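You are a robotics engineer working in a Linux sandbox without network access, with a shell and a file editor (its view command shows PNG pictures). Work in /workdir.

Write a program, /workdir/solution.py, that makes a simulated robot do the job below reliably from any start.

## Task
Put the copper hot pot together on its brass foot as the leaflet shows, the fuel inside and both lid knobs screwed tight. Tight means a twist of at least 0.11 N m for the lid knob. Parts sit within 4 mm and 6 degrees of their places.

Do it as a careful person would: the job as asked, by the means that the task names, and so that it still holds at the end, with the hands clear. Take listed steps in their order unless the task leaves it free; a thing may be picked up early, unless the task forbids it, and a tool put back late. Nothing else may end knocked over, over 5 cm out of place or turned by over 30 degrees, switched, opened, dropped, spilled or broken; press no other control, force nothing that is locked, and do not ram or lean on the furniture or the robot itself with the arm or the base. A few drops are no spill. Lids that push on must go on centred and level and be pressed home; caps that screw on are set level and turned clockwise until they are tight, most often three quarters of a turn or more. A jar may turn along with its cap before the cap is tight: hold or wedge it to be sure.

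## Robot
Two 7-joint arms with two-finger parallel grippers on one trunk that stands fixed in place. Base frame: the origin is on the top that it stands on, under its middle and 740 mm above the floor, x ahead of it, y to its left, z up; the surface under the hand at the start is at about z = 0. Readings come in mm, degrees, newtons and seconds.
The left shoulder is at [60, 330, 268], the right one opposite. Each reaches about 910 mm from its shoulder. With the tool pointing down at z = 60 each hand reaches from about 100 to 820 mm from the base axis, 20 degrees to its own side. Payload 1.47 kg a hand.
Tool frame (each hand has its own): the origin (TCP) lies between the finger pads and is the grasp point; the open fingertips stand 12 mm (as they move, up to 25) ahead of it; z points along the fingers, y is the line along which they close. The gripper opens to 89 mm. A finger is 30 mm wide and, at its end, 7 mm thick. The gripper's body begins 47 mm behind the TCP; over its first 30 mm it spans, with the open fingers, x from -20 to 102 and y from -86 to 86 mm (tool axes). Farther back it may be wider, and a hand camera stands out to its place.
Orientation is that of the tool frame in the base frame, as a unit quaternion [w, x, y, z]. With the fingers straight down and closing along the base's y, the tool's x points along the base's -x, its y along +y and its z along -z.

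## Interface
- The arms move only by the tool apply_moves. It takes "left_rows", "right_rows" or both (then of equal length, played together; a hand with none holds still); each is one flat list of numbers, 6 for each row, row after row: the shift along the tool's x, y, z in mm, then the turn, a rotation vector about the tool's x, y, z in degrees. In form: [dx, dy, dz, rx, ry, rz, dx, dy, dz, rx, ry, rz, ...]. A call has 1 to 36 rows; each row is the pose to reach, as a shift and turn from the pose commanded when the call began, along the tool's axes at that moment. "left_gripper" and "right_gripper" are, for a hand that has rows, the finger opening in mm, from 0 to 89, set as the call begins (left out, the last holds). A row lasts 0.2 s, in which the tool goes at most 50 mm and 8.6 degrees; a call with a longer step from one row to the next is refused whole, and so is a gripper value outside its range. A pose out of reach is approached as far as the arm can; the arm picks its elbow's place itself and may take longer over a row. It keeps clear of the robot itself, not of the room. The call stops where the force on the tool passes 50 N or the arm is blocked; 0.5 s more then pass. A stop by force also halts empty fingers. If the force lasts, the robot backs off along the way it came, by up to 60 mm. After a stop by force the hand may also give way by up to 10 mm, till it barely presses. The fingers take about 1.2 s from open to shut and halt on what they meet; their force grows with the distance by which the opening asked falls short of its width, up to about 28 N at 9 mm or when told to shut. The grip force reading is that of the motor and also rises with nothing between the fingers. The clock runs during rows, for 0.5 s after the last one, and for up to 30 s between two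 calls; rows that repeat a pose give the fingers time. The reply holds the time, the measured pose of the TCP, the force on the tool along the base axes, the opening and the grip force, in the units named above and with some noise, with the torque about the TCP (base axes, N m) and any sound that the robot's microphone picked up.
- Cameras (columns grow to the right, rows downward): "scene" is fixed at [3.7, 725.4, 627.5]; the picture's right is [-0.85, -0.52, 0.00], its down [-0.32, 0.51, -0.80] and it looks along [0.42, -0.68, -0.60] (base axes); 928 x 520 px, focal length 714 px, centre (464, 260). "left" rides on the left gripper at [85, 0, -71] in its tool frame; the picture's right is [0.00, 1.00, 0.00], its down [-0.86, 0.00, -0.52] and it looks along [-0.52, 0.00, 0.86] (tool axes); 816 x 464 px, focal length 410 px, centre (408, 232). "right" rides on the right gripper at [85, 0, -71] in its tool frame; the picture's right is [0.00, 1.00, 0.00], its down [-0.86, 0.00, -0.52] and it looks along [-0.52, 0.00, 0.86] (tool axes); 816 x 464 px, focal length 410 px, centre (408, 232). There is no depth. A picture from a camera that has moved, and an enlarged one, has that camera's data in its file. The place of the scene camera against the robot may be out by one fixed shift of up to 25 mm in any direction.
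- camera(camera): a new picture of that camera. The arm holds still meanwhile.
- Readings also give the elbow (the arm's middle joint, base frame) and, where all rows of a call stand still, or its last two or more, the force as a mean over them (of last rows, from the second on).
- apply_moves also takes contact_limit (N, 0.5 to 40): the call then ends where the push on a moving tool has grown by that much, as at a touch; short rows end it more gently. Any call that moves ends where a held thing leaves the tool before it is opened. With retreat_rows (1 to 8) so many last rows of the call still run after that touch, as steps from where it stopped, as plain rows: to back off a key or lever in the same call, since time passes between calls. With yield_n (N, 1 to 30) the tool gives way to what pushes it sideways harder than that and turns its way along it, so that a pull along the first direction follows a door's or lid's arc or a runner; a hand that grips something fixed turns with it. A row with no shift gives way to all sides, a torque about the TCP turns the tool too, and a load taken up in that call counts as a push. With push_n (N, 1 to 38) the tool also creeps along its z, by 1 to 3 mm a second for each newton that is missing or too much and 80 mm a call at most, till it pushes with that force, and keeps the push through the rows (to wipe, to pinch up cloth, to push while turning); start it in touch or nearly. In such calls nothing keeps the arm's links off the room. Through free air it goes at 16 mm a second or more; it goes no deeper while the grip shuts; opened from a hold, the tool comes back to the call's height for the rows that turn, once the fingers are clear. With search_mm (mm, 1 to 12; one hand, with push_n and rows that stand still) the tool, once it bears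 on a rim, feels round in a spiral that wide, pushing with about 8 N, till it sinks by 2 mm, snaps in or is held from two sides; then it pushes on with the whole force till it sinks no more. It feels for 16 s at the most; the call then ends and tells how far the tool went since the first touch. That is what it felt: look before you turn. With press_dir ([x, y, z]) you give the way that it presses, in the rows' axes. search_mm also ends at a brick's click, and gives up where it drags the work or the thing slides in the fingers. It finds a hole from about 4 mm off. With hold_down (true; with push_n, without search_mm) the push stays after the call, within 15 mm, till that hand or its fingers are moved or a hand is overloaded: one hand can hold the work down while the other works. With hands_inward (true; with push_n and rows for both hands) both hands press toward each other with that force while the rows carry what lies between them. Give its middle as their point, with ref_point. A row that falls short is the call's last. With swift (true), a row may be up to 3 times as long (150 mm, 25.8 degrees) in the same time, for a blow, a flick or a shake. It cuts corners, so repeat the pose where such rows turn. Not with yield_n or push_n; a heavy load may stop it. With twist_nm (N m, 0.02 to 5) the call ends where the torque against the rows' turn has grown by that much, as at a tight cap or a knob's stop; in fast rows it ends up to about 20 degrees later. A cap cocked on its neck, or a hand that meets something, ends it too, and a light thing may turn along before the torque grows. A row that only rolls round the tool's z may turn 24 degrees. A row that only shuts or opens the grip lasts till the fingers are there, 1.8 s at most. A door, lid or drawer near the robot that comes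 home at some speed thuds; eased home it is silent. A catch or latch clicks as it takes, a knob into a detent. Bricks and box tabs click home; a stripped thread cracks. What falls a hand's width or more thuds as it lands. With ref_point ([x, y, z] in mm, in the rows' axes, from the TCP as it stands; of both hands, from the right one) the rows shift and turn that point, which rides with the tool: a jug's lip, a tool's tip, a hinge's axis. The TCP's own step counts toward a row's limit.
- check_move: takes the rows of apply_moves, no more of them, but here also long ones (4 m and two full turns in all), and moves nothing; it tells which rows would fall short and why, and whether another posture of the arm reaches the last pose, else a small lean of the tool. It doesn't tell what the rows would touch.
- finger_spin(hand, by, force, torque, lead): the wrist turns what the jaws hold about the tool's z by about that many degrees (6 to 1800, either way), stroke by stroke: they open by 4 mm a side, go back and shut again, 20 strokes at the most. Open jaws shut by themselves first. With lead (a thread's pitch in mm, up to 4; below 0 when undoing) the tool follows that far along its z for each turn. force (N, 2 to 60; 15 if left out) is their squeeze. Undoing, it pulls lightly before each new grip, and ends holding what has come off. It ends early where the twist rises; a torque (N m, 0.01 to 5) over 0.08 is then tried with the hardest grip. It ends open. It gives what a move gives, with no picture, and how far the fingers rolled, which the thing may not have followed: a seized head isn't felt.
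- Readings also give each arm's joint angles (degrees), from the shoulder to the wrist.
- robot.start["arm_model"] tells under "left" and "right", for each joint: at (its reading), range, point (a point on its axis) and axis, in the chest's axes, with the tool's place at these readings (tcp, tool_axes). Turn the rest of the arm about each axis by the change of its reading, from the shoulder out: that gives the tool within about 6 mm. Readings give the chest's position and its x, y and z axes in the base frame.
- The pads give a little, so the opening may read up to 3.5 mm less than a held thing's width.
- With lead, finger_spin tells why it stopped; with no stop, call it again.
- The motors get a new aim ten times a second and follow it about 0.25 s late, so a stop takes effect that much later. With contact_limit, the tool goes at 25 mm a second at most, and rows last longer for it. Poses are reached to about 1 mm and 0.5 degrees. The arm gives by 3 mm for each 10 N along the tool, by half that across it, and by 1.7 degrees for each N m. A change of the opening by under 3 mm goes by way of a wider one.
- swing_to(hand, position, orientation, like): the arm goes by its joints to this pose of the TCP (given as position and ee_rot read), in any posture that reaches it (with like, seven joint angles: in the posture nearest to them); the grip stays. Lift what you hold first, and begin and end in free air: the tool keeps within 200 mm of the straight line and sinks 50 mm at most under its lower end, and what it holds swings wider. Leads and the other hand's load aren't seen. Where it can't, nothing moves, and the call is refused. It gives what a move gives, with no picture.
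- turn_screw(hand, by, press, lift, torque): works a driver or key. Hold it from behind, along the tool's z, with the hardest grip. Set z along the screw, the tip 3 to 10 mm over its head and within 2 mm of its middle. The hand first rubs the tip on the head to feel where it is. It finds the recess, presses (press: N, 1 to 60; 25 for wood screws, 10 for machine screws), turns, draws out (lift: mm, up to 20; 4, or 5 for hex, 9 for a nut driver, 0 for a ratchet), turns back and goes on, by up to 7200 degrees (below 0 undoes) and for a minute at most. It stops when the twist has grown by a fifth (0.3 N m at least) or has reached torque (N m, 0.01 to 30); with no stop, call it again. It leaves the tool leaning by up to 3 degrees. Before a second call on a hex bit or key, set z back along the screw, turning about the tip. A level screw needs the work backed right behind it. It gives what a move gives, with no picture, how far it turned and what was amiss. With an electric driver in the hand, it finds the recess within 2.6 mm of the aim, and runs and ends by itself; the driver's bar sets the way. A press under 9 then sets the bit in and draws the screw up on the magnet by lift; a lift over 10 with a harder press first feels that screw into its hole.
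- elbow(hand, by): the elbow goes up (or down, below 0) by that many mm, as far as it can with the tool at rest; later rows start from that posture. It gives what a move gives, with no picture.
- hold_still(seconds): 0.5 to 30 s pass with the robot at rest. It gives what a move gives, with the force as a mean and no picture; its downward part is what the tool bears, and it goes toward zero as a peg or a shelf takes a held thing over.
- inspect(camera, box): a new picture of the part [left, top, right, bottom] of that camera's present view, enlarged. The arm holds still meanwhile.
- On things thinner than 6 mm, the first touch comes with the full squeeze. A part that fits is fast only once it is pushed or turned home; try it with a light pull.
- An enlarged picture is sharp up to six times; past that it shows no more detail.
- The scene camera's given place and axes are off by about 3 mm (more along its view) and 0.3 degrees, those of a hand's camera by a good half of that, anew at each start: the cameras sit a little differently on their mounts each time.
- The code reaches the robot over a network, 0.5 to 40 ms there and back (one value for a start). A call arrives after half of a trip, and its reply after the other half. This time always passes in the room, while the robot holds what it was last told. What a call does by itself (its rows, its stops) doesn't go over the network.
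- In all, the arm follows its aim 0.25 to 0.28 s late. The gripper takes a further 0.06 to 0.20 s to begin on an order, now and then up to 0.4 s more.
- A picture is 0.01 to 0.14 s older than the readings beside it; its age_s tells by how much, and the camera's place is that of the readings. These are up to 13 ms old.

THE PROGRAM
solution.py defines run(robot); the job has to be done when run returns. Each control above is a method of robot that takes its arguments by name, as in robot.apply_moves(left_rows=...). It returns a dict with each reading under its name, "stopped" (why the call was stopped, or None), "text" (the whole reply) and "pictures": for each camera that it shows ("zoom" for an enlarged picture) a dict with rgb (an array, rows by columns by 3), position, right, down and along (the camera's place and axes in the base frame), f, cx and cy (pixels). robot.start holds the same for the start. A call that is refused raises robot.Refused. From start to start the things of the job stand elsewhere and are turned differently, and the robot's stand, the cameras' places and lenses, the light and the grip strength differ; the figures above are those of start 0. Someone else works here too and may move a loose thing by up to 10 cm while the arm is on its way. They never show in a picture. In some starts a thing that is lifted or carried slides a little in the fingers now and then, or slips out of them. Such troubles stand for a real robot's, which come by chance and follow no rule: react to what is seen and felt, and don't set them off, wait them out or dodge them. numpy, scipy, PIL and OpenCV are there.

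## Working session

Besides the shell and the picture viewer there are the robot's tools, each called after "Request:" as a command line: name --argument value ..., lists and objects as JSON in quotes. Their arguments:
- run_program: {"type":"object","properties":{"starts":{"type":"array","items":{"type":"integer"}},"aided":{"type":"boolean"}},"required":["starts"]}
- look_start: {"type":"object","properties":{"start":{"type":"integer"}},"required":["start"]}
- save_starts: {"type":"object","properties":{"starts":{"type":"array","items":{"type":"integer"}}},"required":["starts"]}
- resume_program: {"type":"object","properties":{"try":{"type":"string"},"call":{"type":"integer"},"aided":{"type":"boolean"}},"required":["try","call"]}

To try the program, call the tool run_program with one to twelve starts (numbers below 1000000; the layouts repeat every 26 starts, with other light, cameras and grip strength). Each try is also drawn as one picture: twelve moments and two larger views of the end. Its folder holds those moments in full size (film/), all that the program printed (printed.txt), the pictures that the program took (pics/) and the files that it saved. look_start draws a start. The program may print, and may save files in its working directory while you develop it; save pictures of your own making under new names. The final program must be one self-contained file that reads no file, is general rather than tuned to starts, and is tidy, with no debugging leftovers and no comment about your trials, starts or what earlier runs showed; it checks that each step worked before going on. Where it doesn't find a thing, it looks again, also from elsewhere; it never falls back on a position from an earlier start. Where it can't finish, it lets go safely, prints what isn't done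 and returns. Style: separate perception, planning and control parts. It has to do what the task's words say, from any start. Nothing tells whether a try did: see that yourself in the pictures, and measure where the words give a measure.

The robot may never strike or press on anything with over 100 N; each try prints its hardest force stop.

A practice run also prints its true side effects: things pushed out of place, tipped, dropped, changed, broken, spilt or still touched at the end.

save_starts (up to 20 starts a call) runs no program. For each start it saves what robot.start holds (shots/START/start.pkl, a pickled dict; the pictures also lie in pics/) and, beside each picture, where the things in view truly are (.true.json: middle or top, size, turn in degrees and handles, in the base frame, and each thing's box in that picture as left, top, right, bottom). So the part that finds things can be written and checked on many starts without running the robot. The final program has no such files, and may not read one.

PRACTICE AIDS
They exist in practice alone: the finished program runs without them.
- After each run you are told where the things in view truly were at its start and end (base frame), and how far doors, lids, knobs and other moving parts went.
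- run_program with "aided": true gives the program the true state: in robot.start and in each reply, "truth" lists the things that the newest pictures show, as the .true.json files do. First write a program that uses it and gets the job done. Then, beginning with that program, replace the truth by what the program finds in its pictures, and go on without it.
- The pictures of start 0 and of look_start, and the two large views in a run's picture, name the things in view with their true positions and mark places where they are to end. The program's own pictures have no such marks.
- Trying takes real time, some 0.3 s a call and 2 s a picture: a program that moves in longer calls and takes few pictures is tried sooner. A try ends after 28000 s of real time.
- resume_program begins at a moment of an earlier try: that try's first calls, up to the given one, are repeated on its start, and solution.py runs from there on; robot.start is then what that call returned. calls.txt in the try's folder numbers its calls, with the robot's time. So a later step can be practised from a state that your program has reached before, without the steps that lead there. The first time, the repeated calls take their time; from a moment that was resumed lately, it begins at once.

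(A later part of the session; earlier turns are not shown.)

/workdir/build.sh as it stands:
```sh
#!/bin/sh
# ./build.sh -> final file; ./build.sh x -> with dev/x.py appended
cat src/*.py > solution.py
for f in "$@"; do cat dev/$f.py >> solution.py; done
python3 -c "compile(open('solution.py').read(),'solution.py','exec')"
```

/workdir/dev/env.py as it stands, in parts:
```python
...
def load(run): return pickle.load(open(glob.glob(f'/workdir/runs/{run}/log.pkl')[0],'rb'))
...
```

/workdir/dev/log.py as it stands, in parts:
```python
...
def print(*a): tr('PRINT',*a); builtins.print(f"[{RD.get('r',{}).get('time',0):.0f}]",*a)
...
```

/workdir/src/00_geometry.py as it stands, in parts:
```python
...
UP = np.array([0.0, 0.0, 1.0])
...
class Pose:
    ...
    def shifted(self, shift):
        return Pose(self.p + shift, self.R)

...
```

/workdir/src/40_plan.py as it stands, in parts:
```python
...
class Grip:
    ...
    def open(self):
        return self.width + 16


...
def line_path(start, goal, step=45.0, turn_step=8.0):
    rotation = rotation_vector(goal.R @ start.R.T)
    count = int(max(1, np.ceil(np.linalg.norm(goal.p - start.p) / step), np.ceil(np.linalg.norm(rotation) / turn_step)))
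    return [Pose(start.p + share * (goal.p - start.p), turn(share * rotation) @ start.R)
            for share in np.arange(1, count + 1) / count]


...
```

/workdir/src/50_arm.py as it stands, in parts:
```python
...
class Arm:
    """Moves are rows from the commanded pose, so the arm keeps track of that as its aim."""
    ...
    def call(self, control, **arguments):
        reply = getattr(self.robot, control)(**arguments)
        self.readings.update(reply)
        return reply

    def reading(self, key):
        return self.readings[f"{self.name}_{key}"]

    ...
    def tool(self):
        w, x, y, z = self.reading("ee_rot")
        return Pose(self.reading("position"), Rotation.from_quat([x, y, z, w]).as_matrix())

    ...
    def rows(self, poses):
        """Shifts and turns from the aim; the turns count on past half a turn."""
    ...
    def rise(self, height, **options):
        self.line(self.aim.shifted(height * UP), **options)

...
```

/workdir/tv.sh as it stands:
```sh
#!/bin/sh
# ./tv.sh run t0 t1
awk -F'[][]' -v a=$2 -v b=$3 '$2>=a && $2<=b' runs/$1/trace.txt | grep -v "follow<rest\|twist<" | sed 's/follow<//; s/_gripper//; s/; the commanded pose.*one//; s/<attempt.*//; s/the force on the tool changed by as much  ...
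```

```bash
cd /workdir && ./tv.sh 016_start20 447 460; ./tv.sh 016_start20 80 93;  grep -h "check " runs/016_start*/trace.txt | cut -c1-250 | sed 's/.*check//' | sed 's/[0-9.]\+/N/g' | sort | uniq -c | sort -rn | head; ./tv.sh 016_start2 66 77; ./tv.sh 016_start10 58 75; ./tv.sh 016_start7 184 192 250
```

```text
[ 447.3] mv l 4 {'left': 89.0} -> [302.6 481.8 233.6] yaw 52 J7 22 w 88.5 F [0.7, 0.0, 0.2] Tz 0.03 move<travel<go_and_see
[ 448.0] look 54 look_at<go_and_see<check_fitted
[ 448.0] look 55 check_fitted
[ 448.0] fit_standing 55 ring lid guess [249.8 422.4 106.2] -> [250.4 423.7 106.2] yaw 45.5 tilt 0.0 sup 0.89 n 223
[ 448.0] fit_standing 54 lid knob guess [295.2 470. 117.4] -> [295.3 470.1 114.6] yaw 96.6 tilt 0.2 sup 0.86 n 118
[ 448.0] PRINT lid [ 2.4 3.2 106.2] turned 0.3, knob r 64.6 z 8.4
[ 448.0] PRINT The lid knob is fitted.
[ 450.9] mv l 7 {'left': 89.0} -> [223.8 617.2 330.4] yaw 83 J7 30 w 88.5 F [0.4, -0.2, 0.4] Tz 0.01 move<travel<park
[ 450.9] check r right hand would fall short: row 13, 14, 15 (row 13: the arm is stretched; short by 34.0 mm and 6.0 degrees; no clear posture reaches the last pose from here)
[ 450.9] check r right hand would fall short: row 13, 14, 15 (row 13: the arm is stretched; short by 34.0 mm and 6.0 degrees; no clear posture reaches the last pose from here)
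[ 450.9] check r right hand would fall short: row 13, 14, 15 (row 13: the arm is stretched; short by 34.0 mm and 6.0 degrees; no clear posture reaches the last pose from here)
[ 450.9] check r right hand would fall short: row 13, 14, 15 (row 13: the arm is stretched; short by 34.0 mm and 7.0 degrees; no clear posture reaches the last pose from here)
[ 450.9] check r right hand would fall short: row 13, 14, 15 (row 13: the arm is stretched; short by 34.0 mm and 5.0 degrees; no clear posture reaches the last pose from here)
[ 450.9] check r right hand would fall short: row 13, 14, 15 (row 13: the arm is stretched; short by 42.0 mm and 9.0 degrees; no clear posture reaches the last pose from here)
[ 450.9] check r right hand would fall short: row 13, 14, 15 (row 13: the arm is stretched; short by 34.0 mm and 5.0 degrees; no clear posture reaches the last pose from here)
[ 450.9] check r right hand would fall short: row 13, 14, 15 (row 13: the arm is stretched; short by 34.0 mm and 5.0 degrees; no clear posture reaches the last pose from here)
[ 450.9] check r right hand would fall short: row 13, 14, 15 (row 13: the arm is stretched; short by 39.0 mm and 2.0 degrees; no clear posture reaches the last pose from here)
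[ 450.9] check r right hand would fall short: row 13, 14, 15 (row 13: the arm is stretched; short by 39.0 mm and 3.0 degrees; no clear posture reaches the last pose from here)
[ 450.9] check r right hand would fall short: row 13, 14, 15 (row 13: the arm is stretched; short by 39.0 mm and 4.0 degrees; no clear posture reaches the last pose from here)
[ 450.9] check r right hand would fall short: row 13, 14, 15 (row 13: the arm is stretched; short by 38.0 mm and 94.0 degrees; no clear posture reaches the last pose from here)
[ 450.9] check r right hand would fall short: row 13, 14, 15 (row 13: the arm is stretched; short by 39.0 mm and 4.0 degrees; no clear posture reaches the last pose from here)
[ 450.9] check r right hand would fall short: row 13, 14, 15 (row 13: the arm is stretched; short by 39.0 mm and 2.0 degrees; no clear posture reaches the last pose from here)
[ 450.9] check r right hand would fall short: row 13, 14, 15 (row 13: the arm is stretched; short by 38.0 mm and 4.0 degrees; no clear posture reaches the last pose from here)
[ 450.9] check r right hand would fall short: row 13, 14, 15 (row 13: the arm is stretched; short by 39.0 mm and 3.0 degrees; no clear posture reaches the last pose from here)
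[ 450.9] check r right hand would fall short: row 13, 14, 15 (row 13: the arm is stretched; short by 39.0 mm and 3.0 degrees; no clear posture reaches the last pose from here)
[ 450.9] check r right hand would fall short: row 13, 14, 15 (row 13: the arm is stretched; short by 34.0 mm and 4.0 degrees; no clear posture reaches the last pose from here)
[ 450.9] check r right hand would fall short: row 13, 14, 15 (row 13: the arm is stretched; short by 34.0 mm and 5.0 degrees; no clear posture reaches the last pose from here)
[ 450.9] check r right hand would fall short: row 13, 14, 15 (row 13: the arm is stretched; short by 39.0 mm and 4.0 degrees; no clear posture reaches the last pose from here)
[ 450.9] check r right hand would fall short: row 13, 14, 15 (row 13: the arm is stretched; short by 39.0 mm and 5.0 degrees; no clear posture reaches the last pose from here)
[ 450.9] check r right hand would fall short: row 13, 14, 15 (row 13: the arm is stretched; short by 39.0 mm and 2.0 degrees; no clear posture reaches the last pose from here)
[ 450.9] check r right hand would fall short: row 13, 14, 15 (row 13: the arm is stretched; short by 31.0 mm and 76.0 degrees; no clear posture reaches the last pose from here)
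[ 450.9] check r right hand would fall short: row 13, 14, 15 (row 13: the arm is stretched; short by 39.0 mm and 1.0 degrees; no clear posture reaches the last pose from here)
[ 450.9] plan lid knob [108.8 426. 0. ] None
[ 456.1] mv r 36 {'right': 89.0} -> [ 583.2 -317.7 310.5] yaw -4 J7 -3 w 88.9 F [-0.4, 1.4, -0.2] Tz -0.01 stopped in row 23 (right hand): the force on the tool passed its limit at 54 N (the
[ 456.1] PRINT Setback: stopped in row 23 (right hand): the force on the tool passed its limit at 54 N (the readings are from after the stop).
[ 456.9] mv r 1 {} -> [ 582.8 -320.4 311.3] yaw -4 J7 -3 w 88.9 F [-0.2, 0.7, 0.2] Tz -0.03 recover<persist<build
[ 456.9] check r right hand would fall short: row 7, 8, 9 (row 7: the arm is stretched; short by 68.0 mm and 12.0 degrees; no clear posture reaches the last pose from here)
[ 456.9] check r right hand would fall short: row 7, 8, 9 (row 7: the arm is stretched; short by 69.0 mm and 12.0 degrees; no clear posture reaches the last pose from here)
[ 456.9] check r right hand would fall short: row 7, 8, 9 (row 7: the arm is stretched; short by 57.0 mm and 9.0 degrees; no clear posture reaches the last pose from here)
[ 456.9] check r right hand would fall short: row 7, 8, 9 (row 7: the arm is stretched; short by 71.0 mm and 14.0 degrees; no clear posture reaches the last pose from here)
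[ 456.9] check r right hand would fall short: row 7, 8, 9 (row 7: the arm is stretched; short by 64.0 mm and 9.0 degrees; no clear posture reaches the last pose from here)
[ 456.9] check r right hand would fall short: row 7, 8, 9 (row 7: the arm is stretched; short by 77.0 mm and 16.0 degrees; no clear posture reaches the last pose from here)
[ 456.9] check r right hand would fall short: row 7, 8, 9 (row 7: the arm is stretched; short by 57.0 mm and 7.0 degrees; no clear posture reaches the last pose from here)
[ 456.9] check r right hand would fall short: row 7, 8, 9 (row 7: the arm is stretched; short by 57.0 mm and 6.0 degrees; no clear posture reaches the last pose from here)
[ 456.9] check r right hand would fall short: row 7, 8, 9 (row 7: the arm is stretched; short by 57.0 mm and 2.0 degrees; no clear posture reaches the last pose from here)
[ 456.9] check r right hand would fall short: row 7, 8, 9 (row 7: the arm is stretched; short by 80.0 mm and 18.0 degrees; no clear posture reaches the last pose from here)
[ 456.9] check r right hand would fall short: row 7, 8, 9 (row 7: the arm is stretched; short by 53.0 mm and 1.0 degrees; no clear posture reaches the last pose from here)
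[ 456.9] check r right hand would fall short: row 7, 8, 9 (row 7: the arm is stretched; short by 44.0 mm and 2.0 degrees; no clear posture reaches the last pose from here)
[ 456.9] check r right hand would fall short: row 7, 8, 9 (row 7: the arm is stretched; short by 53.0 mm and 3.0 degrees; no clear posture reaches the last pose from here)
[ 456.9] check r right hand would fall short: row 7, 8, 9 (row 7: the arm is stretched; short by 57.0 mm and 1.0 degrees; no clear posture reaches the last pose from here)
[ 456.9] check r right hand would fall short: row 7, 8, 9 (row 7: the arm is stretched; short by 52.0 mm and 5.0 degrees; no clear posture reaches the last pose from here)
[ 456.9] check r right hand would fall short: row 7, 8, 9 (row 7: the arm is stretched; short by 57.0 mm and 6.0 degrees; no clear posture reaches the last pose from here)
[ 456.9] check r right hand would fall short: row 7, 8, 9 (row 7: the arm is stretched; short by 57.0 mm and 3.0 degrees; no clear posture reaches the last pose from here)
[ 456.9] check r right hand would fall short: row 7, 8, 9 (row 7: the arm is stretched; short by 57.0 mm and 0.0 degrees; no clear posture reaches the last pose from here)
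[ 456.9] check r right hand would fall short: row 7, 8, 9 (row 7: the arm is stretched; short by 52.0 mm and 0.0 degrees; no clear posture reaches the last pose from here)
[ 456.9] check r right hand would fall short: row 7, 8, 9 (row 7: the arm is stretched; short by 53.0 mm and 1.0 degrees; no clear posture reaches the last pose from here)
[ 456.9] check r right hand would fall short: row 7, 8, 9 (row 7: the arm is stretched; short by 54.0 mm and 4.0 degrees; no clear posture reaches the last pose from here)
[ 456.9] check r right hand would fall short: row 7, 8, 9 (row 7: the arm is stretched; short by 77.0 mm and 18.0 degrees; no clear posture reaches the last pose from here)
[ 456.9] check r right hand would fall short: row 7, 8, 9 (row 7: the arm is stretched; short by 64.0 mm and 4.0 degrees; no clear posture reaches the last pose from here)
[ 456.9] check r right hand would fall short: row 7, 8, 9 (row 7: the arm is stretched; short by 67.0 mm and 6.0 degrees; no clear posture reaches the last pose from here)
[ 456.9] plan lid knob [108.8 426. 0. ] None
[ 458.5] mv r 28 {'right': 89.0} -> [ 585.6 -311.4 308.9] yaw -2 J7 -1 w 88.9 F [-0.3, 0.6, -0.8] Tz -0.02 stopped in row 4 (right hand): the force on the tool passed its limit at 50 N (the 
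[ 458.5] PRINT Setback: stopped in row 4 (right hand): the force on the tool passed its limit at 50 N (the readings are from after the stop).
[ 459.2] mv r 1 {} -> [ 586. -313.2 310.1] yaw -2 J7 -1 w 88.9 F [-3.1, -0.5, 0.3] Tz -0.04 recover<persist<build
[ 459.2] check r right hand would fall short: row 7, 8, 9 (row 7: the arm is stretched; short by 68.0 mm and 12.0 degrees; no clear posture reaches the last pose from here)
[ 459.2] check r right hand would fall short: row 7, 8, 9 (row 7: the arm is stretched; short by 68.0 mm and 12.0 degrees; no clear posture reaches the last pose from here)
[ 459.2] check r right hand would fall short: row 7, 8, 9 (row 7: the arm is stretched; short by 57.0 mm and 9.0 degrees; no clear posture reaches the last pose from here)
[ 459.2] check r right hand would fall short: row 7, 8, 9 (row 7: the arm is stretched; short by 79.0 mm and 15.0 degrees; no clear posture reaches the last pose from here)
[ 459.2] check r right hand would fall short: row 7, 8, 9 (row 7: the arm is stretched; short by 63.0 mm and 9.0 degrees; no clear posture reaches the last pose from here)
[ 459.2] check r right hand would fall short: row 7, 8, 9 (row 7: the arm is stretched; short by 80.0 mm and 16.0 degrees; no clear posture reaches the last pose from here)
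[ 459.2] check r right hand would fall short: row 7, 8, 9 (row 7: the arm is stretched; short by 57.0 mm and 7.0 degrees; no clear posture reaches the last pose from here)
[ 459.2] check r right hand would fall short: row 7, 8, 9 (row 7: the arm is stretched; short by 55.0 mm and 6.0 degrees; no clear posture reaches the last pose from here)
[ 459.2] check r right hand would fall short: row 7, 8, 9 (row 7: the arm is stretched; short by 57.0 mm and 2.0 degrees; no clear posture reaches the last pose from here)
[ 459.2] check r right hand would fall short: row 7, 8, 9 (row 7: the arm is stretched; short by 90.0 mm and 20.0 degrees; no clear posture reaches the last pose from here)
[ 459.2] check r right hand would fall short: row 7, 8, 9 (row 7: the arm is stretched; short by 44.0 mm and 1.0 degrees; no clear posture reaches the last pose from here)
[ 459.2] check r right hand would fall short: row 7, 8, 9 (row 7: the arm is stretched; short by 44.0 mm and 2.0 degrees; no clear posture reaches the last pose from here)
[ 459.2] check r right hand would fall short: row 7, 8, 9 (row 7: the arm is stretched; short by 51.0 mm and 3.0 degrees; no clear posture reaches the last pose from here)
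[ 459.2] check r right hand would fall short: row 7, 8, 9 (row 7: the arm is stretched; short by 55.0 mm and 1.0 degrees; no clear posture reaches the last pose from here)
[ 459.2] check r right hand would fall short: row 7, 8, 9 (row 7: the arm is stretched; short by 53.0 mm and 5.0 degrees; no clear posture reaches the last pose from here)
[ 459.2] check r right hand would fall short: row 7, 8, 9 (row 7: the arm is stretched; short by 55.0 mm and 5.0 degrees; no clear posture reaches the last pose from here)
[ 459.2] check r right hand would fall short: row 7, 8, 9 (row 7: the arm is stretched; short by 65.0 mm and 3.0 degrees; no clear posture reaches the last pose from here)
[ 459.2] check r right hand would fall short: row 7, 8, 9 (row 7: the arm is stretched; short by 54.0 mm and 1.0 degrees; no clear posture reaches the last pose from here)
[ 459.2] check r right hand would fall short: row 7, 8, 9 (row 7: the arm is stretched; short by 53.0 mm and 0.0 degrees; no clear posture reaches the last pose from here)
[ 459.2] check r right hand would fall short: row 7, 8, 9 (row 7: the arm is stretched; short by 50.0 mm and 1.0 degrees; no clear posture reaches the last pose from here)
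[ 459.2] check r right hand would fall short: row 7, 8, 9 (row 7: the arm is stretched; short by 51.0 mm and 3.0 degrees; no clear posture reaches the last pose from here)
[ 459.2] check r right hand would fall short: row 7, 8, 9 (row 7: the arm is stretched; short by 101.0 mm and 24.0 degrees; no clear posture reaches the last pose from here)
[ 459.2] check r right hand would fall short: row 7, 8, 9 (row 7: the arm is stretched; short by 68.0 mm and 5.0 degrees; no clear posture reaches the last pose from here)
[ 459.2] check r right hand would fall short: row 7, 8, 9 (row 7: the arm is stretched; short by 68.0 mm and 6.0 degrees; no clear posture reaches the last pose from here)
[ 459.2] plan lid knob [108.8 426. 0. ] None
[ 81.0] mv l 6 {'contact_limit': 4} -> [440.8 568.6 34.3] yaw 180 J7 141 w 68.2 F [-0.2, -0.6, 0.9] Tz 0.05 lower<pick
[ 82.8] mv l 1 {'left': 0.0} -> [440.8 568.6 34.4] yaw 180 J7 141 w 51.8 F [0.4, 0.2, 0.6] Tz -0.01 set_fingers<pick
[ 83.8] mv l 2 {} -> [440.2 566.7 50.4] yaw 180 J7 141 w 51.8 F [0.1, 0.5, -0.2] Tz 0.01 move<line<rise
[ 86.3] mv l 9 {} -> [244.2 423.8 65. ] yaw 135 J7 80 w 51.8 F [-0.8, 0.0, -0.7] Tz -0.02 move<travel<seat
[ 87.0] look 16 look_at<seat
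[ 87.0] fit_held 16 fuel cup guess [248.3 421.2 31.7] -> [247.8 420.8 31.7] yaw -45.2 tilt 0.2 sup 0.90 n 144
[ 87.0] fit_standing 16 brass foot guess [248. 419.9 0. ] -> [247.5 419.6 0. ] yaw 0.0 tilt 0.0 sup 0.93 n 261
[ 88.3] mv l 1 {} -> [245.2 424.1 66.9] yaw 135 J7 81 w 51.8 F [-0.3, -1.2, -0.5] Tz -0.02 move<line<seat
[ 89.0] mv l 11 {'contact_limit': 4} -> [245.2 424.1 66.8] yaw 135 J7 81 w 51.8 F [0.1, -0.3, -1.4] Tz 0.0 lower<seat
[ 89.0] PRINT The fuel cup stopped 26.4 mm over its seat.
[ 89.7] mv l 1 {} -> [245.2 424.2 66.9] yaw 135 J7 81 w 51.8 F [0.6, 0.2, 0.3] Tz 0.01 move<line<seat
[ 90.5] look 17 look_at<seat
[ 90.5] fit_held 17 fuel cup guess [247.7 420.8 32.5] -> [247.7 420.9 32.5] yaw -45.2 tilt 0.2 sup 0.90 n 144
[ 90.5] fit_standing 17 brass foot guess [247.5 419.6 0. ] -> [247.6 419.7 0. ] yaw 0.0 tilt 0.0 sup 0.92 n 262
[ 91.7] mv l 1 {} -> [245.2 424.2 66.8] yaw 135 J7 81 w 51.8 F [-0.2, -0.2, -0.8] Tz 0.01 move<line<seat
[ 92.5] mv l 11 {'contact_limit': 4} -> [245.2 424.2 66.8] yaw 135 J7 81 w 51.8 F [0.4, -0.3, -1.0] Tz 0.03 lower<seat
[ 92.5] PRINT The fuel cup stopped 26.4 mm over its seat.
    135  r right hand would fall short: row N, N, N (row N: the arm is stretched; short by N mm and N degrees; no clear posture reaches the last pose from here)
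      9  r right hand would fall short: row N, N, N, N (row N: the arm is stretched; short by N mm and N degrees; no clear posture reaches the last pose from here)
[ 66.7] mv l 2 {} -> [403.3 492.4 50.6] yaw 120 J7 74 w 52.2 F [-0.4, -0.3, -1.4] Tz -0.02 move<line<rise
[ 69.2] mv l 8 {} -> [223.5 375.5 66.8] yaw 75 J7 35 w 52.2 F [0.0, 0.3, -0.7] Tz 0.01 move<travel<seat
[ 70.0] look 11 look_at<seat
[ 70.0] fit_held 11 fuel cup guess [222.8 371.3 32.7] -> [222.7 371.1 32.4] yaw -45.1 tilt 0.2 sup 1.00 n 144
[ 70.0] fit_standing 11 brass foot guess [222.2 370.3 0. ] -> [222.4 370.6 0. ] yaw 0.0 tilt 0.0 sup 0.94 n 267
[ 71.3] mv l 1 {} -> [223.8 375.3 66.9] yaw 75 J7 34 w 52.2 F [0.6, 1.4, -0.7] Tz -0.01 move<line<seat
[ 72.3] mv l 11 {'contact_limit': 4} -> [223.6 374.9 62.6] yaw 75 J7 31 w 52.2 F [0.1, 0.5, -0.8] Tz -0.01 lower<seat
[ 72.3] PRINT The fuel cup stopped 22.1 mm over its seat.
[ 73.0] mv l 1 {} -> [222.7 375. 66.4] yaw 75 J7 30 w 52.2 F [0.9, 0.2, -1.0] Tz 0.01 move<line<seat
[ 73.8] look 12 look_at<seat
[ 73.8] fit_held 12 fuel cup guess [222.2 370.6 32. ] -> [222.2 370.5 32. ] yaw -45.1 tilt 0.5 sup 1.00 n 144
[ 73.8] fit_standing 12 brass foot guess [222.4 370.6 0. ] -> [222.5 370.6 0. ] yaw 0.0 tilt 0.0 sup 0.95 n 267
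[ 75.1] mv l 1 {} -> [224.1 375.1 66.2] yaw 75 J7 31 w 52.2 F [0.2, -0.6, -0.1] Tz -0.03 move<line<seat
[ 76.1] mv l 11 {'contact_limit': 4} -> [223.6 374.7 63.6] yaw 75 J7 31 w 52.2 F [0.1, -0.4, -1.4] Tz 0.0 lower<seat
[ 76.1] PRINT The fuel cup stopped 23.1 mm over its seat.
[ 76.8] mv l 1 {} -> [223.7 375.1 66.7] yaw 75 J7 31 w 52.2 F [0.3, -0.5, -1.0] Tz 0.0 move<line<seat
[ 58.3] mv l 3 {'left': 68.0} -> [446.2 178.8 56.1] yaw 240 J7 -108 w 67.8 F [-0.3, -0.5, 0.0] Tz -0.02 move<line<pick
[ 59.0] look 10 look_at<pick
[ 59.0] fit_standing 10 fuel cup guess [446.8 177. 0.1] -> [446.9 176.9 0.2] yaw 0.0 tilt 0.0 sup 0.99 n 150
[ 61.0] mv l 6 {'contact_limit': 4} -> [445.8 177.4 33.4] yaw 240 J7 -111 w 67.8 F [-0.9, -0.3, -0.5] Tz 0.01 lower<pick
[ 62.7] mv l 1 {'left': 0.0} -> [445.9 177.5 33.6] yaw 240 J7 -111 w 51.8 F [-0.1, -0.1, -0.8] Tz 0.02 set_fingers<pick
[ 63.6] mv l 2 {} -> [445.8 176.6 48.4] yaw 240 J7 -108 w 51.8 F [0.0, -0.7, -0.9] Tz 0.0 move<line<rise
[ 67.3] mv l 14 {} -> [145.1 1.9 66.2] yaw 210 J7 -72 w 51.8 F [0.5, -0.3, -0.1] Tz -0.02 move<travel<seat
[ 68.0] look 11 look_at<seat
[ 68.0] fit_held 11 fuel cup guess [145.1 2.1 32.6] -> [144.7 2.2 33. ] yaw -30.0 tilt 0.2 sup 0.96 n 142
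[ 68.0] fit_standing 11 brass foot guess [147. -1. 0.] -> [142.1 -2.5 0. ] yaw 0.0 tilt 0.0 sup 0.30 n 245
[ 69.4] mv l 1 {} -> [146.7 -0.6 65.3] yaw 210 J7 -71 w 51.8 F [-1.1, -0.3, -1.3] Tz 0.04 move<line<seat
[ 71.2] mv l 11 {'contact_limit': 4} -> [148. -2.4 47.3] yaw 210 J7 -73 w 51.8 F [-0.3, 1.1, -0.4] Tz 0.02 stopped in row 7 (left hand): TOUCH; the commanded pose now lies on the row's line,
[ 71.2] PRINT The fuel cup stopped 8.3 mm over its seat.
[ 72.1] mv l 2 {} -> [148.3 -1.9 64.1] yaw 210 J7 -72 w 51.8 F [-0.5, 0.2, -0.4] Tz 0.01 move<line<seat
[ 72.9] look 12 look_at<seat
[ 72.9] fit_held 12 fuel cup guess [147.8 -1.7 31.8] -> [147.9 -1.6 31.8] yaw -30.1 tilt 0.5 sup 0.96 n 142
[ 72.9] fit_standing 12 brass foot guess [147. -1. 0.] -> [143.9 -2.6 0. ] yaw 0.0 tilt 0.0 sup 0.23 n 244
[ 72.9] PRINT Setback: the brass foot is not where it was.
[ 184.2] look 31 look_at<go_and_see<check_fitted
[ 184.2] fit_standing 31 copper chimney guess [298.8 70.1 118.1] -> [299.7 69.7 118.5] yaw -0.0 tilt 0.2 sup 0.99 n 147
[ 184.2] fit_standing 31 copper chimney guess [299.7 69.7 118.1] -> [299.8 69.7 118.1] yaw 0.0 tilt 0.0 sup 0.99 n 147
[ 184.2] PRINT copper chimney: 1.0 mm off, 0.4 mm high, 0.2 degrees askew; 0.99 0.99
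[ 184.2] PRINT The copper chimney is fitted.
[ 184.2] plan ring lid [ 188. -127.5 0. ] ('left', 'cost 0.02 best 0.02 yaw 165 lean 0 final -165 stroke 0.0', array([298.8, 70.1, 106. ]))
[ 188.0] mv l 10 {'left': 89.0} -> [ 112.6 -106.4 167.7] yaw 165 J7 -113 w 88.8 F [-0.7, 0.0, 0.3] Tz -0.01 move<travel<go_and_see
[ 188.8] look 32 look_at<go_and_see<examine
[ 188.8] fit_standing 32 ring lid guess [ 188. -127.5 0. ] -> [ 187.6 -127.6 0.3] yaw 0.0 tilt 0.0 sup 0.94 n 325
[ 188.8] look 33 look_at<measure_yaw<fetch
[ 188.8] fit_standing 33 ring lid guess [ 187.6 -127.6 0.3] -> [ 187.6 -127.5 0.3] yaw 0.0 tilt 0.0 sup 0.95 n 325
[ 188.8] fit_yaw 33 ring lid guess [ 187.6 -127.5 0.3] -> [ 187.6 -127.5 0.3] yaw -12.0 tilt 0.0 sup 0.32 n 44
[ 190.7] mv l 11 {'left': 89.0} -> [ 117.2 -121.2 167.8] yaw 176 J7 -100 w 88.8 F [0.0, -1.2, -0.1] Tz 0.02 move<travel<go_and_see
[ 190.7] PRINT Setback: the arm fell short.
[ 191.4] mv l 4 {} -> [ 117.2 -121. 167.8] yaw 176 J7 -100 w 88.8 F [0.1, 0.1, -0.1] Tz -0.03 recover<persist<build
[ 191.4] plan ring lid [ 187.6 -127.6 0.3] ('left', 'cost 0.01 best 0.01 yaw -180 lean 0 final -150 stroke 0.0', array([298.8, 70.1, 106. ]))
```

View /workdir/runs/016_start20/film.png

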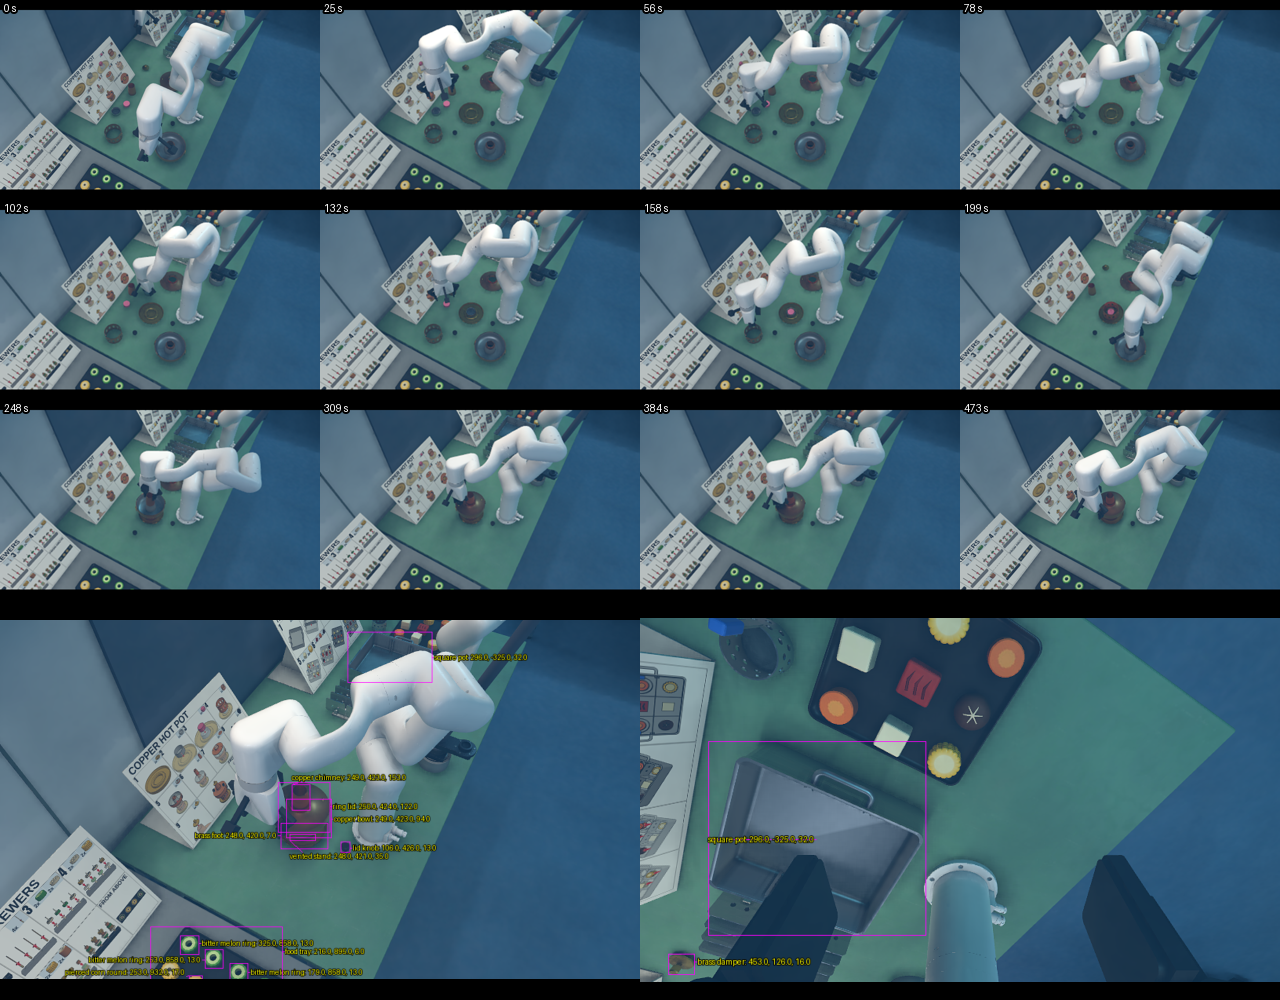

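```bash
cd /workdir && head -c 1500 runs/016_start20/calls.txt; echo; grep -n " 8[6-9]\.[0-9] s\|at 8[6-9]" runs/016_start20/calls.txt | cut -c1-400 | head; ls runs/016_start20 runs/016_start20/film; cat runs/016_start20/printed.txt | head -5; python3 - <<'E'
import pickle
s=pickle.load(open('/workdir/shots/20/start.pkl','rb'))
print(s.keys()); print(s['text'][:1500]); print(s['arm_model'])
E
```

```text
1 7.3 s apply_moves
2 8.0 s apply_moves
3 8.0 s camera
4 10.3 s apply_moves
5 11.0 s apply_moves
6 11.0 s camera
7 13.3 s apply_moves
8 18.1 s apply_moves
9 18.8 s apply_moves
10 18.8 s camera
11 21.1 s apply_moves
12 21.8 s apply_moves
13 21.8 s camera
14 24.7 s apply_moves
15 26.2 s apply_moves
16 26.2 s camera
17 28.3 s apply_moves
18 29.1 s apply_moves
19 29.1 s camera
20 38.9 s apply_moves
21 39.6 s apply_moves
22 39.7 s inspect
23 43.5 s apply_moves
24 44.2 s apply_moves
25 44.2 s inspect
26 47.9 s apply_moves
27 48.6 s apply_moves
28 48.6 s inspect
29 50.0 s check_move
30 50.0 s check_move
31 55.9 s apply_moves
32 56.6 s apply_moves
33 56.6 s inspect
34 58.3 s apply_moves
35 59.4 s apply_moves
36 60.1 s apply_moves
37 60.1 s inspect
38 61.9 s apply_moves
39 62.7 s check_move
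40 62.7 s check_move
41 64.4 s apply_moves
42 65.1 s apply_moves
43 65.1 s inspect
44 67.4 s apply_moves
45 68.1 s apply_moves
46 68.1 s camera
47 70.8 s apply_moves
48 71.5 s apply_moves
49 71.5 s inspect
50 72.5 s check_move
51 72.5 s check_move
52 74.7 s apply_moves
53 75.4 s apply_moves
54 75.4 s inspect
55 77.1 s apply_moves
56 78.2 s apply_moves
57 79.0 s apply_moves
58 79.0 s inspect
59 81.0 s apply_moves
60 82.8 s apply_moves
61 83.8 s apply_moves
62 86.3 s apply_moves
63 87.0 s apply_moves
64 87.0 s inspect
65 88.3 s apply_moves
66 89.0 s apply_moves
67 89.7 s apply_moves
68 90.5 s apply_moves
69 90.5 s inspect
70 91.7 s apply_moves
71 92.5 s apply_moves
72 93.2 s apply_moves
73 93.9 s app
62:62 86.3 s apply_moves
63:63 87.0 s apply_moves
64:64 87.0 s inspect
65:65 88.3 s apply_moves
66:66 89.0 s apply_moves
67:67 89.7 s apply_moves
runs/016_start20:
calls.txt
film
film.png
log.pkl
pics
printed.txt
solution.py
trace.txt

runs/016_start20/film:
00_0s.png
01_25s.png
02_56s.png
03_78s.png
04_102s.png
05_132s.png
06_158s.png
07_199s.png
08_248s.png
09_309s.png
10_384s.png
11_473s.png
[60] Setback: the fuel cup is no longer under the hand.
[65] The fuel cup is not where it was.
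[89] The fuel cup stopped 26.4 mm over its seat.
[92] The fuel cup stopped 26.4 mm over its seat.
[96] The fuel cup stopped 26.4 mm over its seat.
dict_keys(['stopped', 'text', 'time', 'left_position', 'left_ee_rot', 'left_ft_force', 'left_wrist_torque', 'left_grip_width', 'left_finger_force', 'left_joint angles', 'left_elbow', 'right_position', 'right_ee_rot', 'right_ft_force', 'right_wrist_torque', 'right_grip_width', 'right_finger_force', 'right_joint angles', 'right_elbow', 'chest position', 'chest axes', 'pictures', 'arm_model'])
time: 0.0
left_position: [68.3, 730.4, 321.0]
left_ee_rot: [0.0, 0.0, 1.0, 0.0]
left_ft_force: [-0.4, -0.5, -0.5]
left_wrist_torque: [0.01, -0.02, 0.0]
left_grip_width: 88.8
left_finger_force: 0.1
left_joint angles: [-86.7, -15.3, -1.8, 117.5, -0.5, 77.8, 91.6]
left_elbow: [55.4, 301.4, 565.4]
right_position: [504.8, 50.0, 262.3]
right_ee_rot: [0.0, 0.0, 1.0, 0.0]
right_ft_force: [-0.2, -0.1, 1.0]
right_wrist_torque: [0.0, -0.02, 0.0]
right_grip_width: 88.9
right_finger_force: 0.1
right_joint angles: [31.0, 22.3, 12.2, 82.6, -4.8, 75.6, -136.6]
right_elbow: [189.2, -240.5, 520.1]
chest position: [-0.2, 0.1, 267.8]
chest axes: [[1.0, 0.0, 0.0], [0.0, 1.0, 0.0], [0.0, 0.0, 1.0]]
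{'left': {'at': [-86.72, -15.3, -1.82, 117.51, -0.49, 77.78, 91.63], 'range': [[-175.0, 175.0], [-116.0, 118.0], [-175.0, 175.0], [-3.0, 181.0], [-175.0, 175.0], [-95.0, 178.0], [-175.0, 175.0]], 'point': [[60.0, 330.0, 0.0], [60.0, 330.0, 0.0], [55.6, 252.8, 282.6], [56.8, 303.4, 296.5], [66.2, 654.5, 299.8], [66.2, 654.5, 299.8], [68.3, 730.4, 202.8]], 'axis': [[0.0, 0.0, -1.0], [-0.9984, 0.0573, 0.0], [0.0151, 0.2635, -0.9646], [-0.9996, 0.0267, -0.0084], [-0.0279, -0.977, 0.2116], [-0.9996, 0.0285, 0.0], [0.0, 0.0, 1.0]], 'slides': [False, False, False, False, False, False, False], 'tcp': [68.3, 730.4, 53.0], 'tool_axes': [[-1.0, 0.0, 0.0], [0.0, 1.0, 0.0], [0.0, 0.0, -1.0]]}, 'right': {'at': [30.95, 22.32, 12.2, 82.61, -4.75, 75.57, -136.55], 'range': [[-175.0, 175.0], [-116.0, 118.0], [-175.0, 175.0], [-3.0, 181.0], [-175.0, 175.0], [-95.0, 178.0], [-175.0, 175.0]], 'point': [[60.0, -330.0, 0.0], [60.0, -330.0, 0.0], [155.4, -272.8, 271.1], [190.4, -238.8, 251.6], [449.6, -2.2, 241.1], [449.6, -2.2, 241.1], [504.8, 50.1, 144.1]], 'axis': [[0.0, 0.0, 1.0], [-0.5143, 0.8576, 0.0], [0.3256, 0.1953, 0.9251], [-0.6704, 0.7377, 0.0803], [0.7031, 0.666, -0.2491], [-0.6877, 0.726, 0.0], [0.0001, 0.0001, -1.0]], 'slides': [False, False, False, False, False, False, False], 'tcp': [504.8, 50.1, -5.7], 'tool_axes': [[-1.0, -0.0001, -0.0001], [-0.0001, 1.0, 0.0001], [0.0001, 0.0001, -1.0]]}}
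```

```bash
cd /workdir && cat > dev/res.py <<'E'


# ---- dev: resume support ----
import pickle
np.set_printoptions(precision=1,suppress=True,linewidth=200)
def resumed(robot):
    robot.start['pictures']={h:dict(rgb=np.zeros((464,816,3)),f=410.2,cx=408,cy=232) for h in ('left','right')}
    robot.start.setdefault('arm_model',{'left':{'point':[0,[60,330,0]],'axis':[[0,0,1]],'tool_axes':[0,0,[0,0,-1]]},'right':{'point':[0,[60,-330,0]],'axis':[[0,0,-1]],'tool_axes':[0,0,[0,0,-1]]}})
    rd=dict(robot.start); return Arm(robot,'left',rd),Arm(robot,'right',rd)
def J(a): return f"{a.tool.p} J {a.reading('joint angles')} elbow {a.reading('elbow')}"
E
cat > dev/y1.py <<'E'
def run(robot):
    L,R=resumed(robot); print(J(L))
    g=L.aim.shifted(-25*UP)
    print(L.call('check_move',**L.rows([g]))['text'][:300])
    r=L.call('apply_moves',**L.rows(line_path(L.aim,g,2.0)),contact_limit=4); print(r['text'][:600]); L.aim=L.tool; print(J(L))
    r=L.call('apply_moves',**L.rows(line_path(L.aim,L.aim.shifted(-10*UP),5.0))); print(r['text'][:300]); L.aim=L.tool; print(J(L))
    L.rise(60); print(J(L))
    for by in (40,40,40):
        try: r=L.call('elbow',hand='left',by=by); print(r['text'][:200].replace('\n','|')); print(J(L))
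        except robot.Refused as e: print('refused',e)
    r=L.call('swing_to',hand='left',position=list(L.reading('position')),orientation=list(L.reading('ee_rot')),like=[-27,-30,0,140,0,80,105]); print(r['text'][:200].replace('\n','|')); print(J(L))
E
./build.sh res y1
```

```text
(no output)
```

Request:
resume_program --try "016_start20" --call 65

```text
start 20: the program ran to its end; ended at 93 s after 8 calls; force stops 0; side effects: cp cup is still touched; picture: runs/017_start20/film.png
truly, at the start (base frame, mm): brass foot middle [248.0, 420.0, 7.0], turned -90.0 degrees; fuel cup middle [432.0, 509.0, 11.0], turned 102.0 degrees; fuel tablet middle [407.0, 434.0, 9.0], turned -10.0 degrees; vented stand middle [357.0, 641.0, 29.0], turned 94.0 degrees; copper bowl middle [51.0, 571.0, 38.0], turned -172.0 degrees; copper chimney middle [427.0, 339.0, 35.0], turned 84.0 degrees; ring lid middle [246.0, 144.0, 16.0], turned -162.0 degrees; brass damper middle [453.0, 126.0, 16.0], turned -100.0 degrees; lid knob middle [263.0, 576.0, 13.0], turned 92.0 degrees; lid knob middle [106.0, 426.0, 13.0], turned 38.0 degrees; slotted divider middle [296.0, -36.0, 37.0], turned 0.0 degrees; slotted divider middle [296.0, -72.0, 37.0], turned 0.0 degrees; bitter melon ring middle [107.0, 858.0, 13.0], turned 90.0 degrees; slotted divider middle [296.0, -106.0, 37.0], turned 0.0 degrees; bitter melon ring middle [179.0, 858.0, 13.0], turned 107.0 degrees; divider rack middle [296.0, -89.0, 14.0], turned -90.0 degrees
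truly, at the end (base frame, mm): brass foot middle [248.0, 420.0, 7.0], turned -90.0 degrees; fuel cup middle [247.0, 420.0, 101.0], turned 57.0 degrees; fuel tablet middle [407.0, 434.0, 9.0], turned -10.0 degrees; vented stand middle [357.0, 641.0, 29.0], turned 94.0 degrees; copper bowl middle [51.0, 571.0, 38.0], turned -172.0 degrees; copper chimney middle [427.0, 339.0, 35.0], turned 84.0 degrees; ring lid middle [246.0, 144.0, 16.0], turned -162.0 degrees; brass damper middle [453.0, 126.0, 16.0], turned -100.0 degrees; lid knob middle [263.0, 576.0, 13.0], turned 92.0 degrees; lid knob middle [106.0, 426.0, 13.0], turned 38.0 degrees; copper pot leaflet middle [580.0, 420.0, 133.0], turned -90.0 degrees; square pot middle [296.0, -325.0, 32.0], turned -90.0 degrees; bitter melon ring middle [253.0, 858.0, 13.0], turned 124.0 degrees
 the arm would meet the robot's body; short by 24.0 mm and 0.0 degrees; another posture of the arm reaches the last pose)
time: 88.1
left_position: [244.6, 423.9, 65.6]
left_ee_rot: [0.081, 0.378, 0.922, -0.035]
left_ft_force: [-0.1, 0.5, -0.3]
left_wrist_torque: [0.01, 0.0, 0.04]
left_grip_width: 51.9
left_finger_force: 26.7
left_joint angles: [-42.6, -41.9, 13.1, 181.0, 28.6, 41.7, 80.9]
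left_elbow: [-47.2, 213.3, 522.0]
left hand out of reach, approached as far as the arm can: row 3 (row 3: the arm would meet the robot's body; short by 4.0 mm and 0.0 degrees)
right_position: [223.3, -617.1, 329.0]
right_ee_rot: [0.002, -0.235, 0.972, 0.0]
right_ft_force: [-0.1, 0.0, 0.7]
right_wrist_torque: [-0.03, -0.02, 0.02
[244.6 423.9  65.6] J [-42.6, -41.9, 13.1, 181.0, 28.6, 41.7, 80.9] elbow [-47.2, 213.3, 522.0]
time: 88.8
left_position: [244.7, 423.9, 65.6]
left_ee_rot: [0.081, 0.378, 0.922, -0.035]
left_ft_force: [-0.9, -0.5, -0.2]
left_wrist_torque: [0.0, -0.01, 0.0]
left_grip_width: 51.9
left_finger_force: 27.3
left_joint angles: [-42.6, -41.9, 13.1, 181.0, 28.6, 41.7, 80.9]
left_elbow: [-47.2, 213.3, 5
[244.7 423.9  65.6] J [-42.6, -41.9, 13.1, 181.0, 28.6, 41.7, 80.9] elbow [-47.2, 213.3, 522.0]
[243.6 423.7 124.4] J [-46.2, -55.9, 11.5, 175.9, 22.6, 60.6, 84.4] elbow [-79.2, 167.5, 475.2]
time: 90.7|left_position: [243.8, 423.9, 124.4]|left_ee_rot: [0.081, 0.377, 0.922, -0.035]|left_ft_force: [0.1, -0.5, 0.0]|left_wrist_torque: [0.03, 0.0, 0.0]|left_grip_width: 51.9|left_finger_force: 
[243.8 423.9 124.4] J [-46.2, -55.8, 11.5, 175.9, 22.6, 60.6, 84.4] elbow [-79.2, 167.5, 475.2]
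time: 91.5|left_position: [243.8, 423.9, 124.4]|left_ee_rot: [0.081, 0.377, 0.922, -0.035]|left_ft_force: [0.2, 0.0, -1.5]|left_wrist_torque: [0.0, -0.04, 0.04]|left_grip_width: 51.9|left_finger_force
[243.8 423.9 124.4] J [-46.2, -55.8, 11.5, 175.9, 22.6, 60.6, 84.4] elbow [-79.2, 167.5, 475.2]
time: 92.3|left_position: [243.8, 423.9, 124.4]|left_ee_rot: [0.081, 0.377, 0.922, -0.035]|left_ft_force: [-0.3, 1.0, -0.9]|left_wrist_torque: [0.0, 0.0, -0.01]|left_grip_width: 51.9|left_finger_force
[243.8 423.9 124.4] J [-46.2, -55.8, 11.5, 175.9, 22.6, 60.6, 84.4] elbow [-79.2, 167.5, 475.2]
time: 93.1|left_position: [243.8, 423.9, 124.3]|left_ee_rot: [0.081, 0.378, 0.922, -0.035]|left_ft_force: [0.4, -0.4, -1.2]|left_wrist_torque: [0.03, 0.01, 0.03]|left_grip_width: 51.9|left_finger_forc
[243.8 423.9 124.3] J [-50.6, -56.5, 16.6, 175.5, 27.2, 62.2, 80.8] elbow [-61.3, 152.5, 470.1]
```

```bash
cd /workdir
grep -h "look" runs/016_start0/trace.txt | sed -n 11,18p; grep -h "look" runs/016_start6/trace.txt | awk -F'[][]' '$2>415 && $2<445'; cat shots/0/pics/*left.true.json | head -c 700
```

```text
[  30.3]   mv l 1 {} -> [ 61.1 677.7 400.1] yaw 180 J7 102 w 88.9 F [-0.6, -0.4, -0.1] Tz -0.04   follow<rest<look<look
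[  30.3] look 5 scan<survey<take_stock
[  44.9]   mv l 1 {} -> [207.6  84.6 136.2] yaw 60 J7 93 w 88.9 F [-0.1, -0.8, 0.4] Tz -0.04   follow<rest<look<look
[  44.9] look 6 look_at<calibrate<find_foot
[  49.4]   mv l 1 {} -> [254.6  22.  199.4] yaw -30 J7 17 w 88.9 F [-0.3, -0.2, 0.2] Tz 0.0   follow<rest<look<look
[  49.4] look 7 look_at<calibrate<find_foot
[  53.9]   mv l 1 {} -> [177.   29.1 135.4] yaw 240 J7 -60 w 88.9 F [0.5, -0.3, 0.2] Tz -0.04   follow<rest<look<look
[  53.9] look 8 look_at<calibrate<find_foot
[ 423.0]   mv l 1 {} -> [354.1 104.4 116.8] yaw 15 J7 46 w 89.0 F [0.7, 0.6, -0.4] Tz 0.03   follow<rest<look<look
[ 423.0] look 49 look_at<go_and_see<examine
[ 426.4]   mv l 1 {} -> [460.8 133.6 273.6] yaw 15 J7 39 w 89.0 F [0.4, -0.2, -0.3] Tz 0.01   follow<rest<look<look
[ 426.4] look 50 search_views<search<fetch
[ 429.7]   mv l 1 {} -> [417.4 164.2 118.2] yaw 15 J7 37 w 89.0 F [0.4, -0.1, 0.9] Tz 0.04   follow<rest<look<look
[ 429.7] look 51 look_at<go_and_see<examine
[ 433.3]   mv l 1 {} -> [ 316.6 -126.9  116. ] yaw -30 J7 44 w 89.0 F [0.3, -0.2, -0.1] Tz 0.01   follow<rest<look<look
[ 433.3] look 52 look_at<go_and_see<examine
[ 437.8]   mv l 1 {} -> [404.  208.3 270.4] yaw 60 J7 72 w 89.0 F [0.5, -0.4, 0.4] Tz -0.03   follow<rest<look<look
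[ 437.8] look 53 search_views<search<fetch
[ 442.8]   mv l 1 {} -> [ 431.9 -157.2  117.1] yaw 15 J7 82 w 89.0 F [0.4, -0.1, 0.5] Tz -0.07   follow<rest<look<look
[ 442.8] look 54 look_at<go_and_see<examine
{"time_s": 0.0, "things": [{"name": "brass foot", "centre": [190.0, 57.0, 7.0], "size": [146.0, 146.0, 14.0], "yaw": -102.0, "tilt": 0, "foot_top_z": [0.0, 14.0]}, {"name": "fuel cup", "centre": [440.0, 10.0, 11.0], "size": [52.0, 52.0, 22.0], "yaw": -129.0, "tilt": 0, "foot_top_z": [0.0, 22.0], "box": [132, 107, 206, 173]}, {"name": "fuel tablet", "centre": [453.0, 141.0, 9.0], "size": [39.0, 39.0, 18.0], "yaw": 174.0, "tilt": 0, "foot_top_z": [0.0, 18.0], "box": [300, 129, 347, 178]}, {"name": "vented stand", "centre": [453.0, 333.0, 29.0], "size": [92.0, 92.0, 58.0], "yaw": 91.0, "tilt": 0, "foot_top_z": [0.0, 58.0], "box": [488, 99, 617, 225]}, {"name": "copper bowl", "centre": [288.0, 2
```

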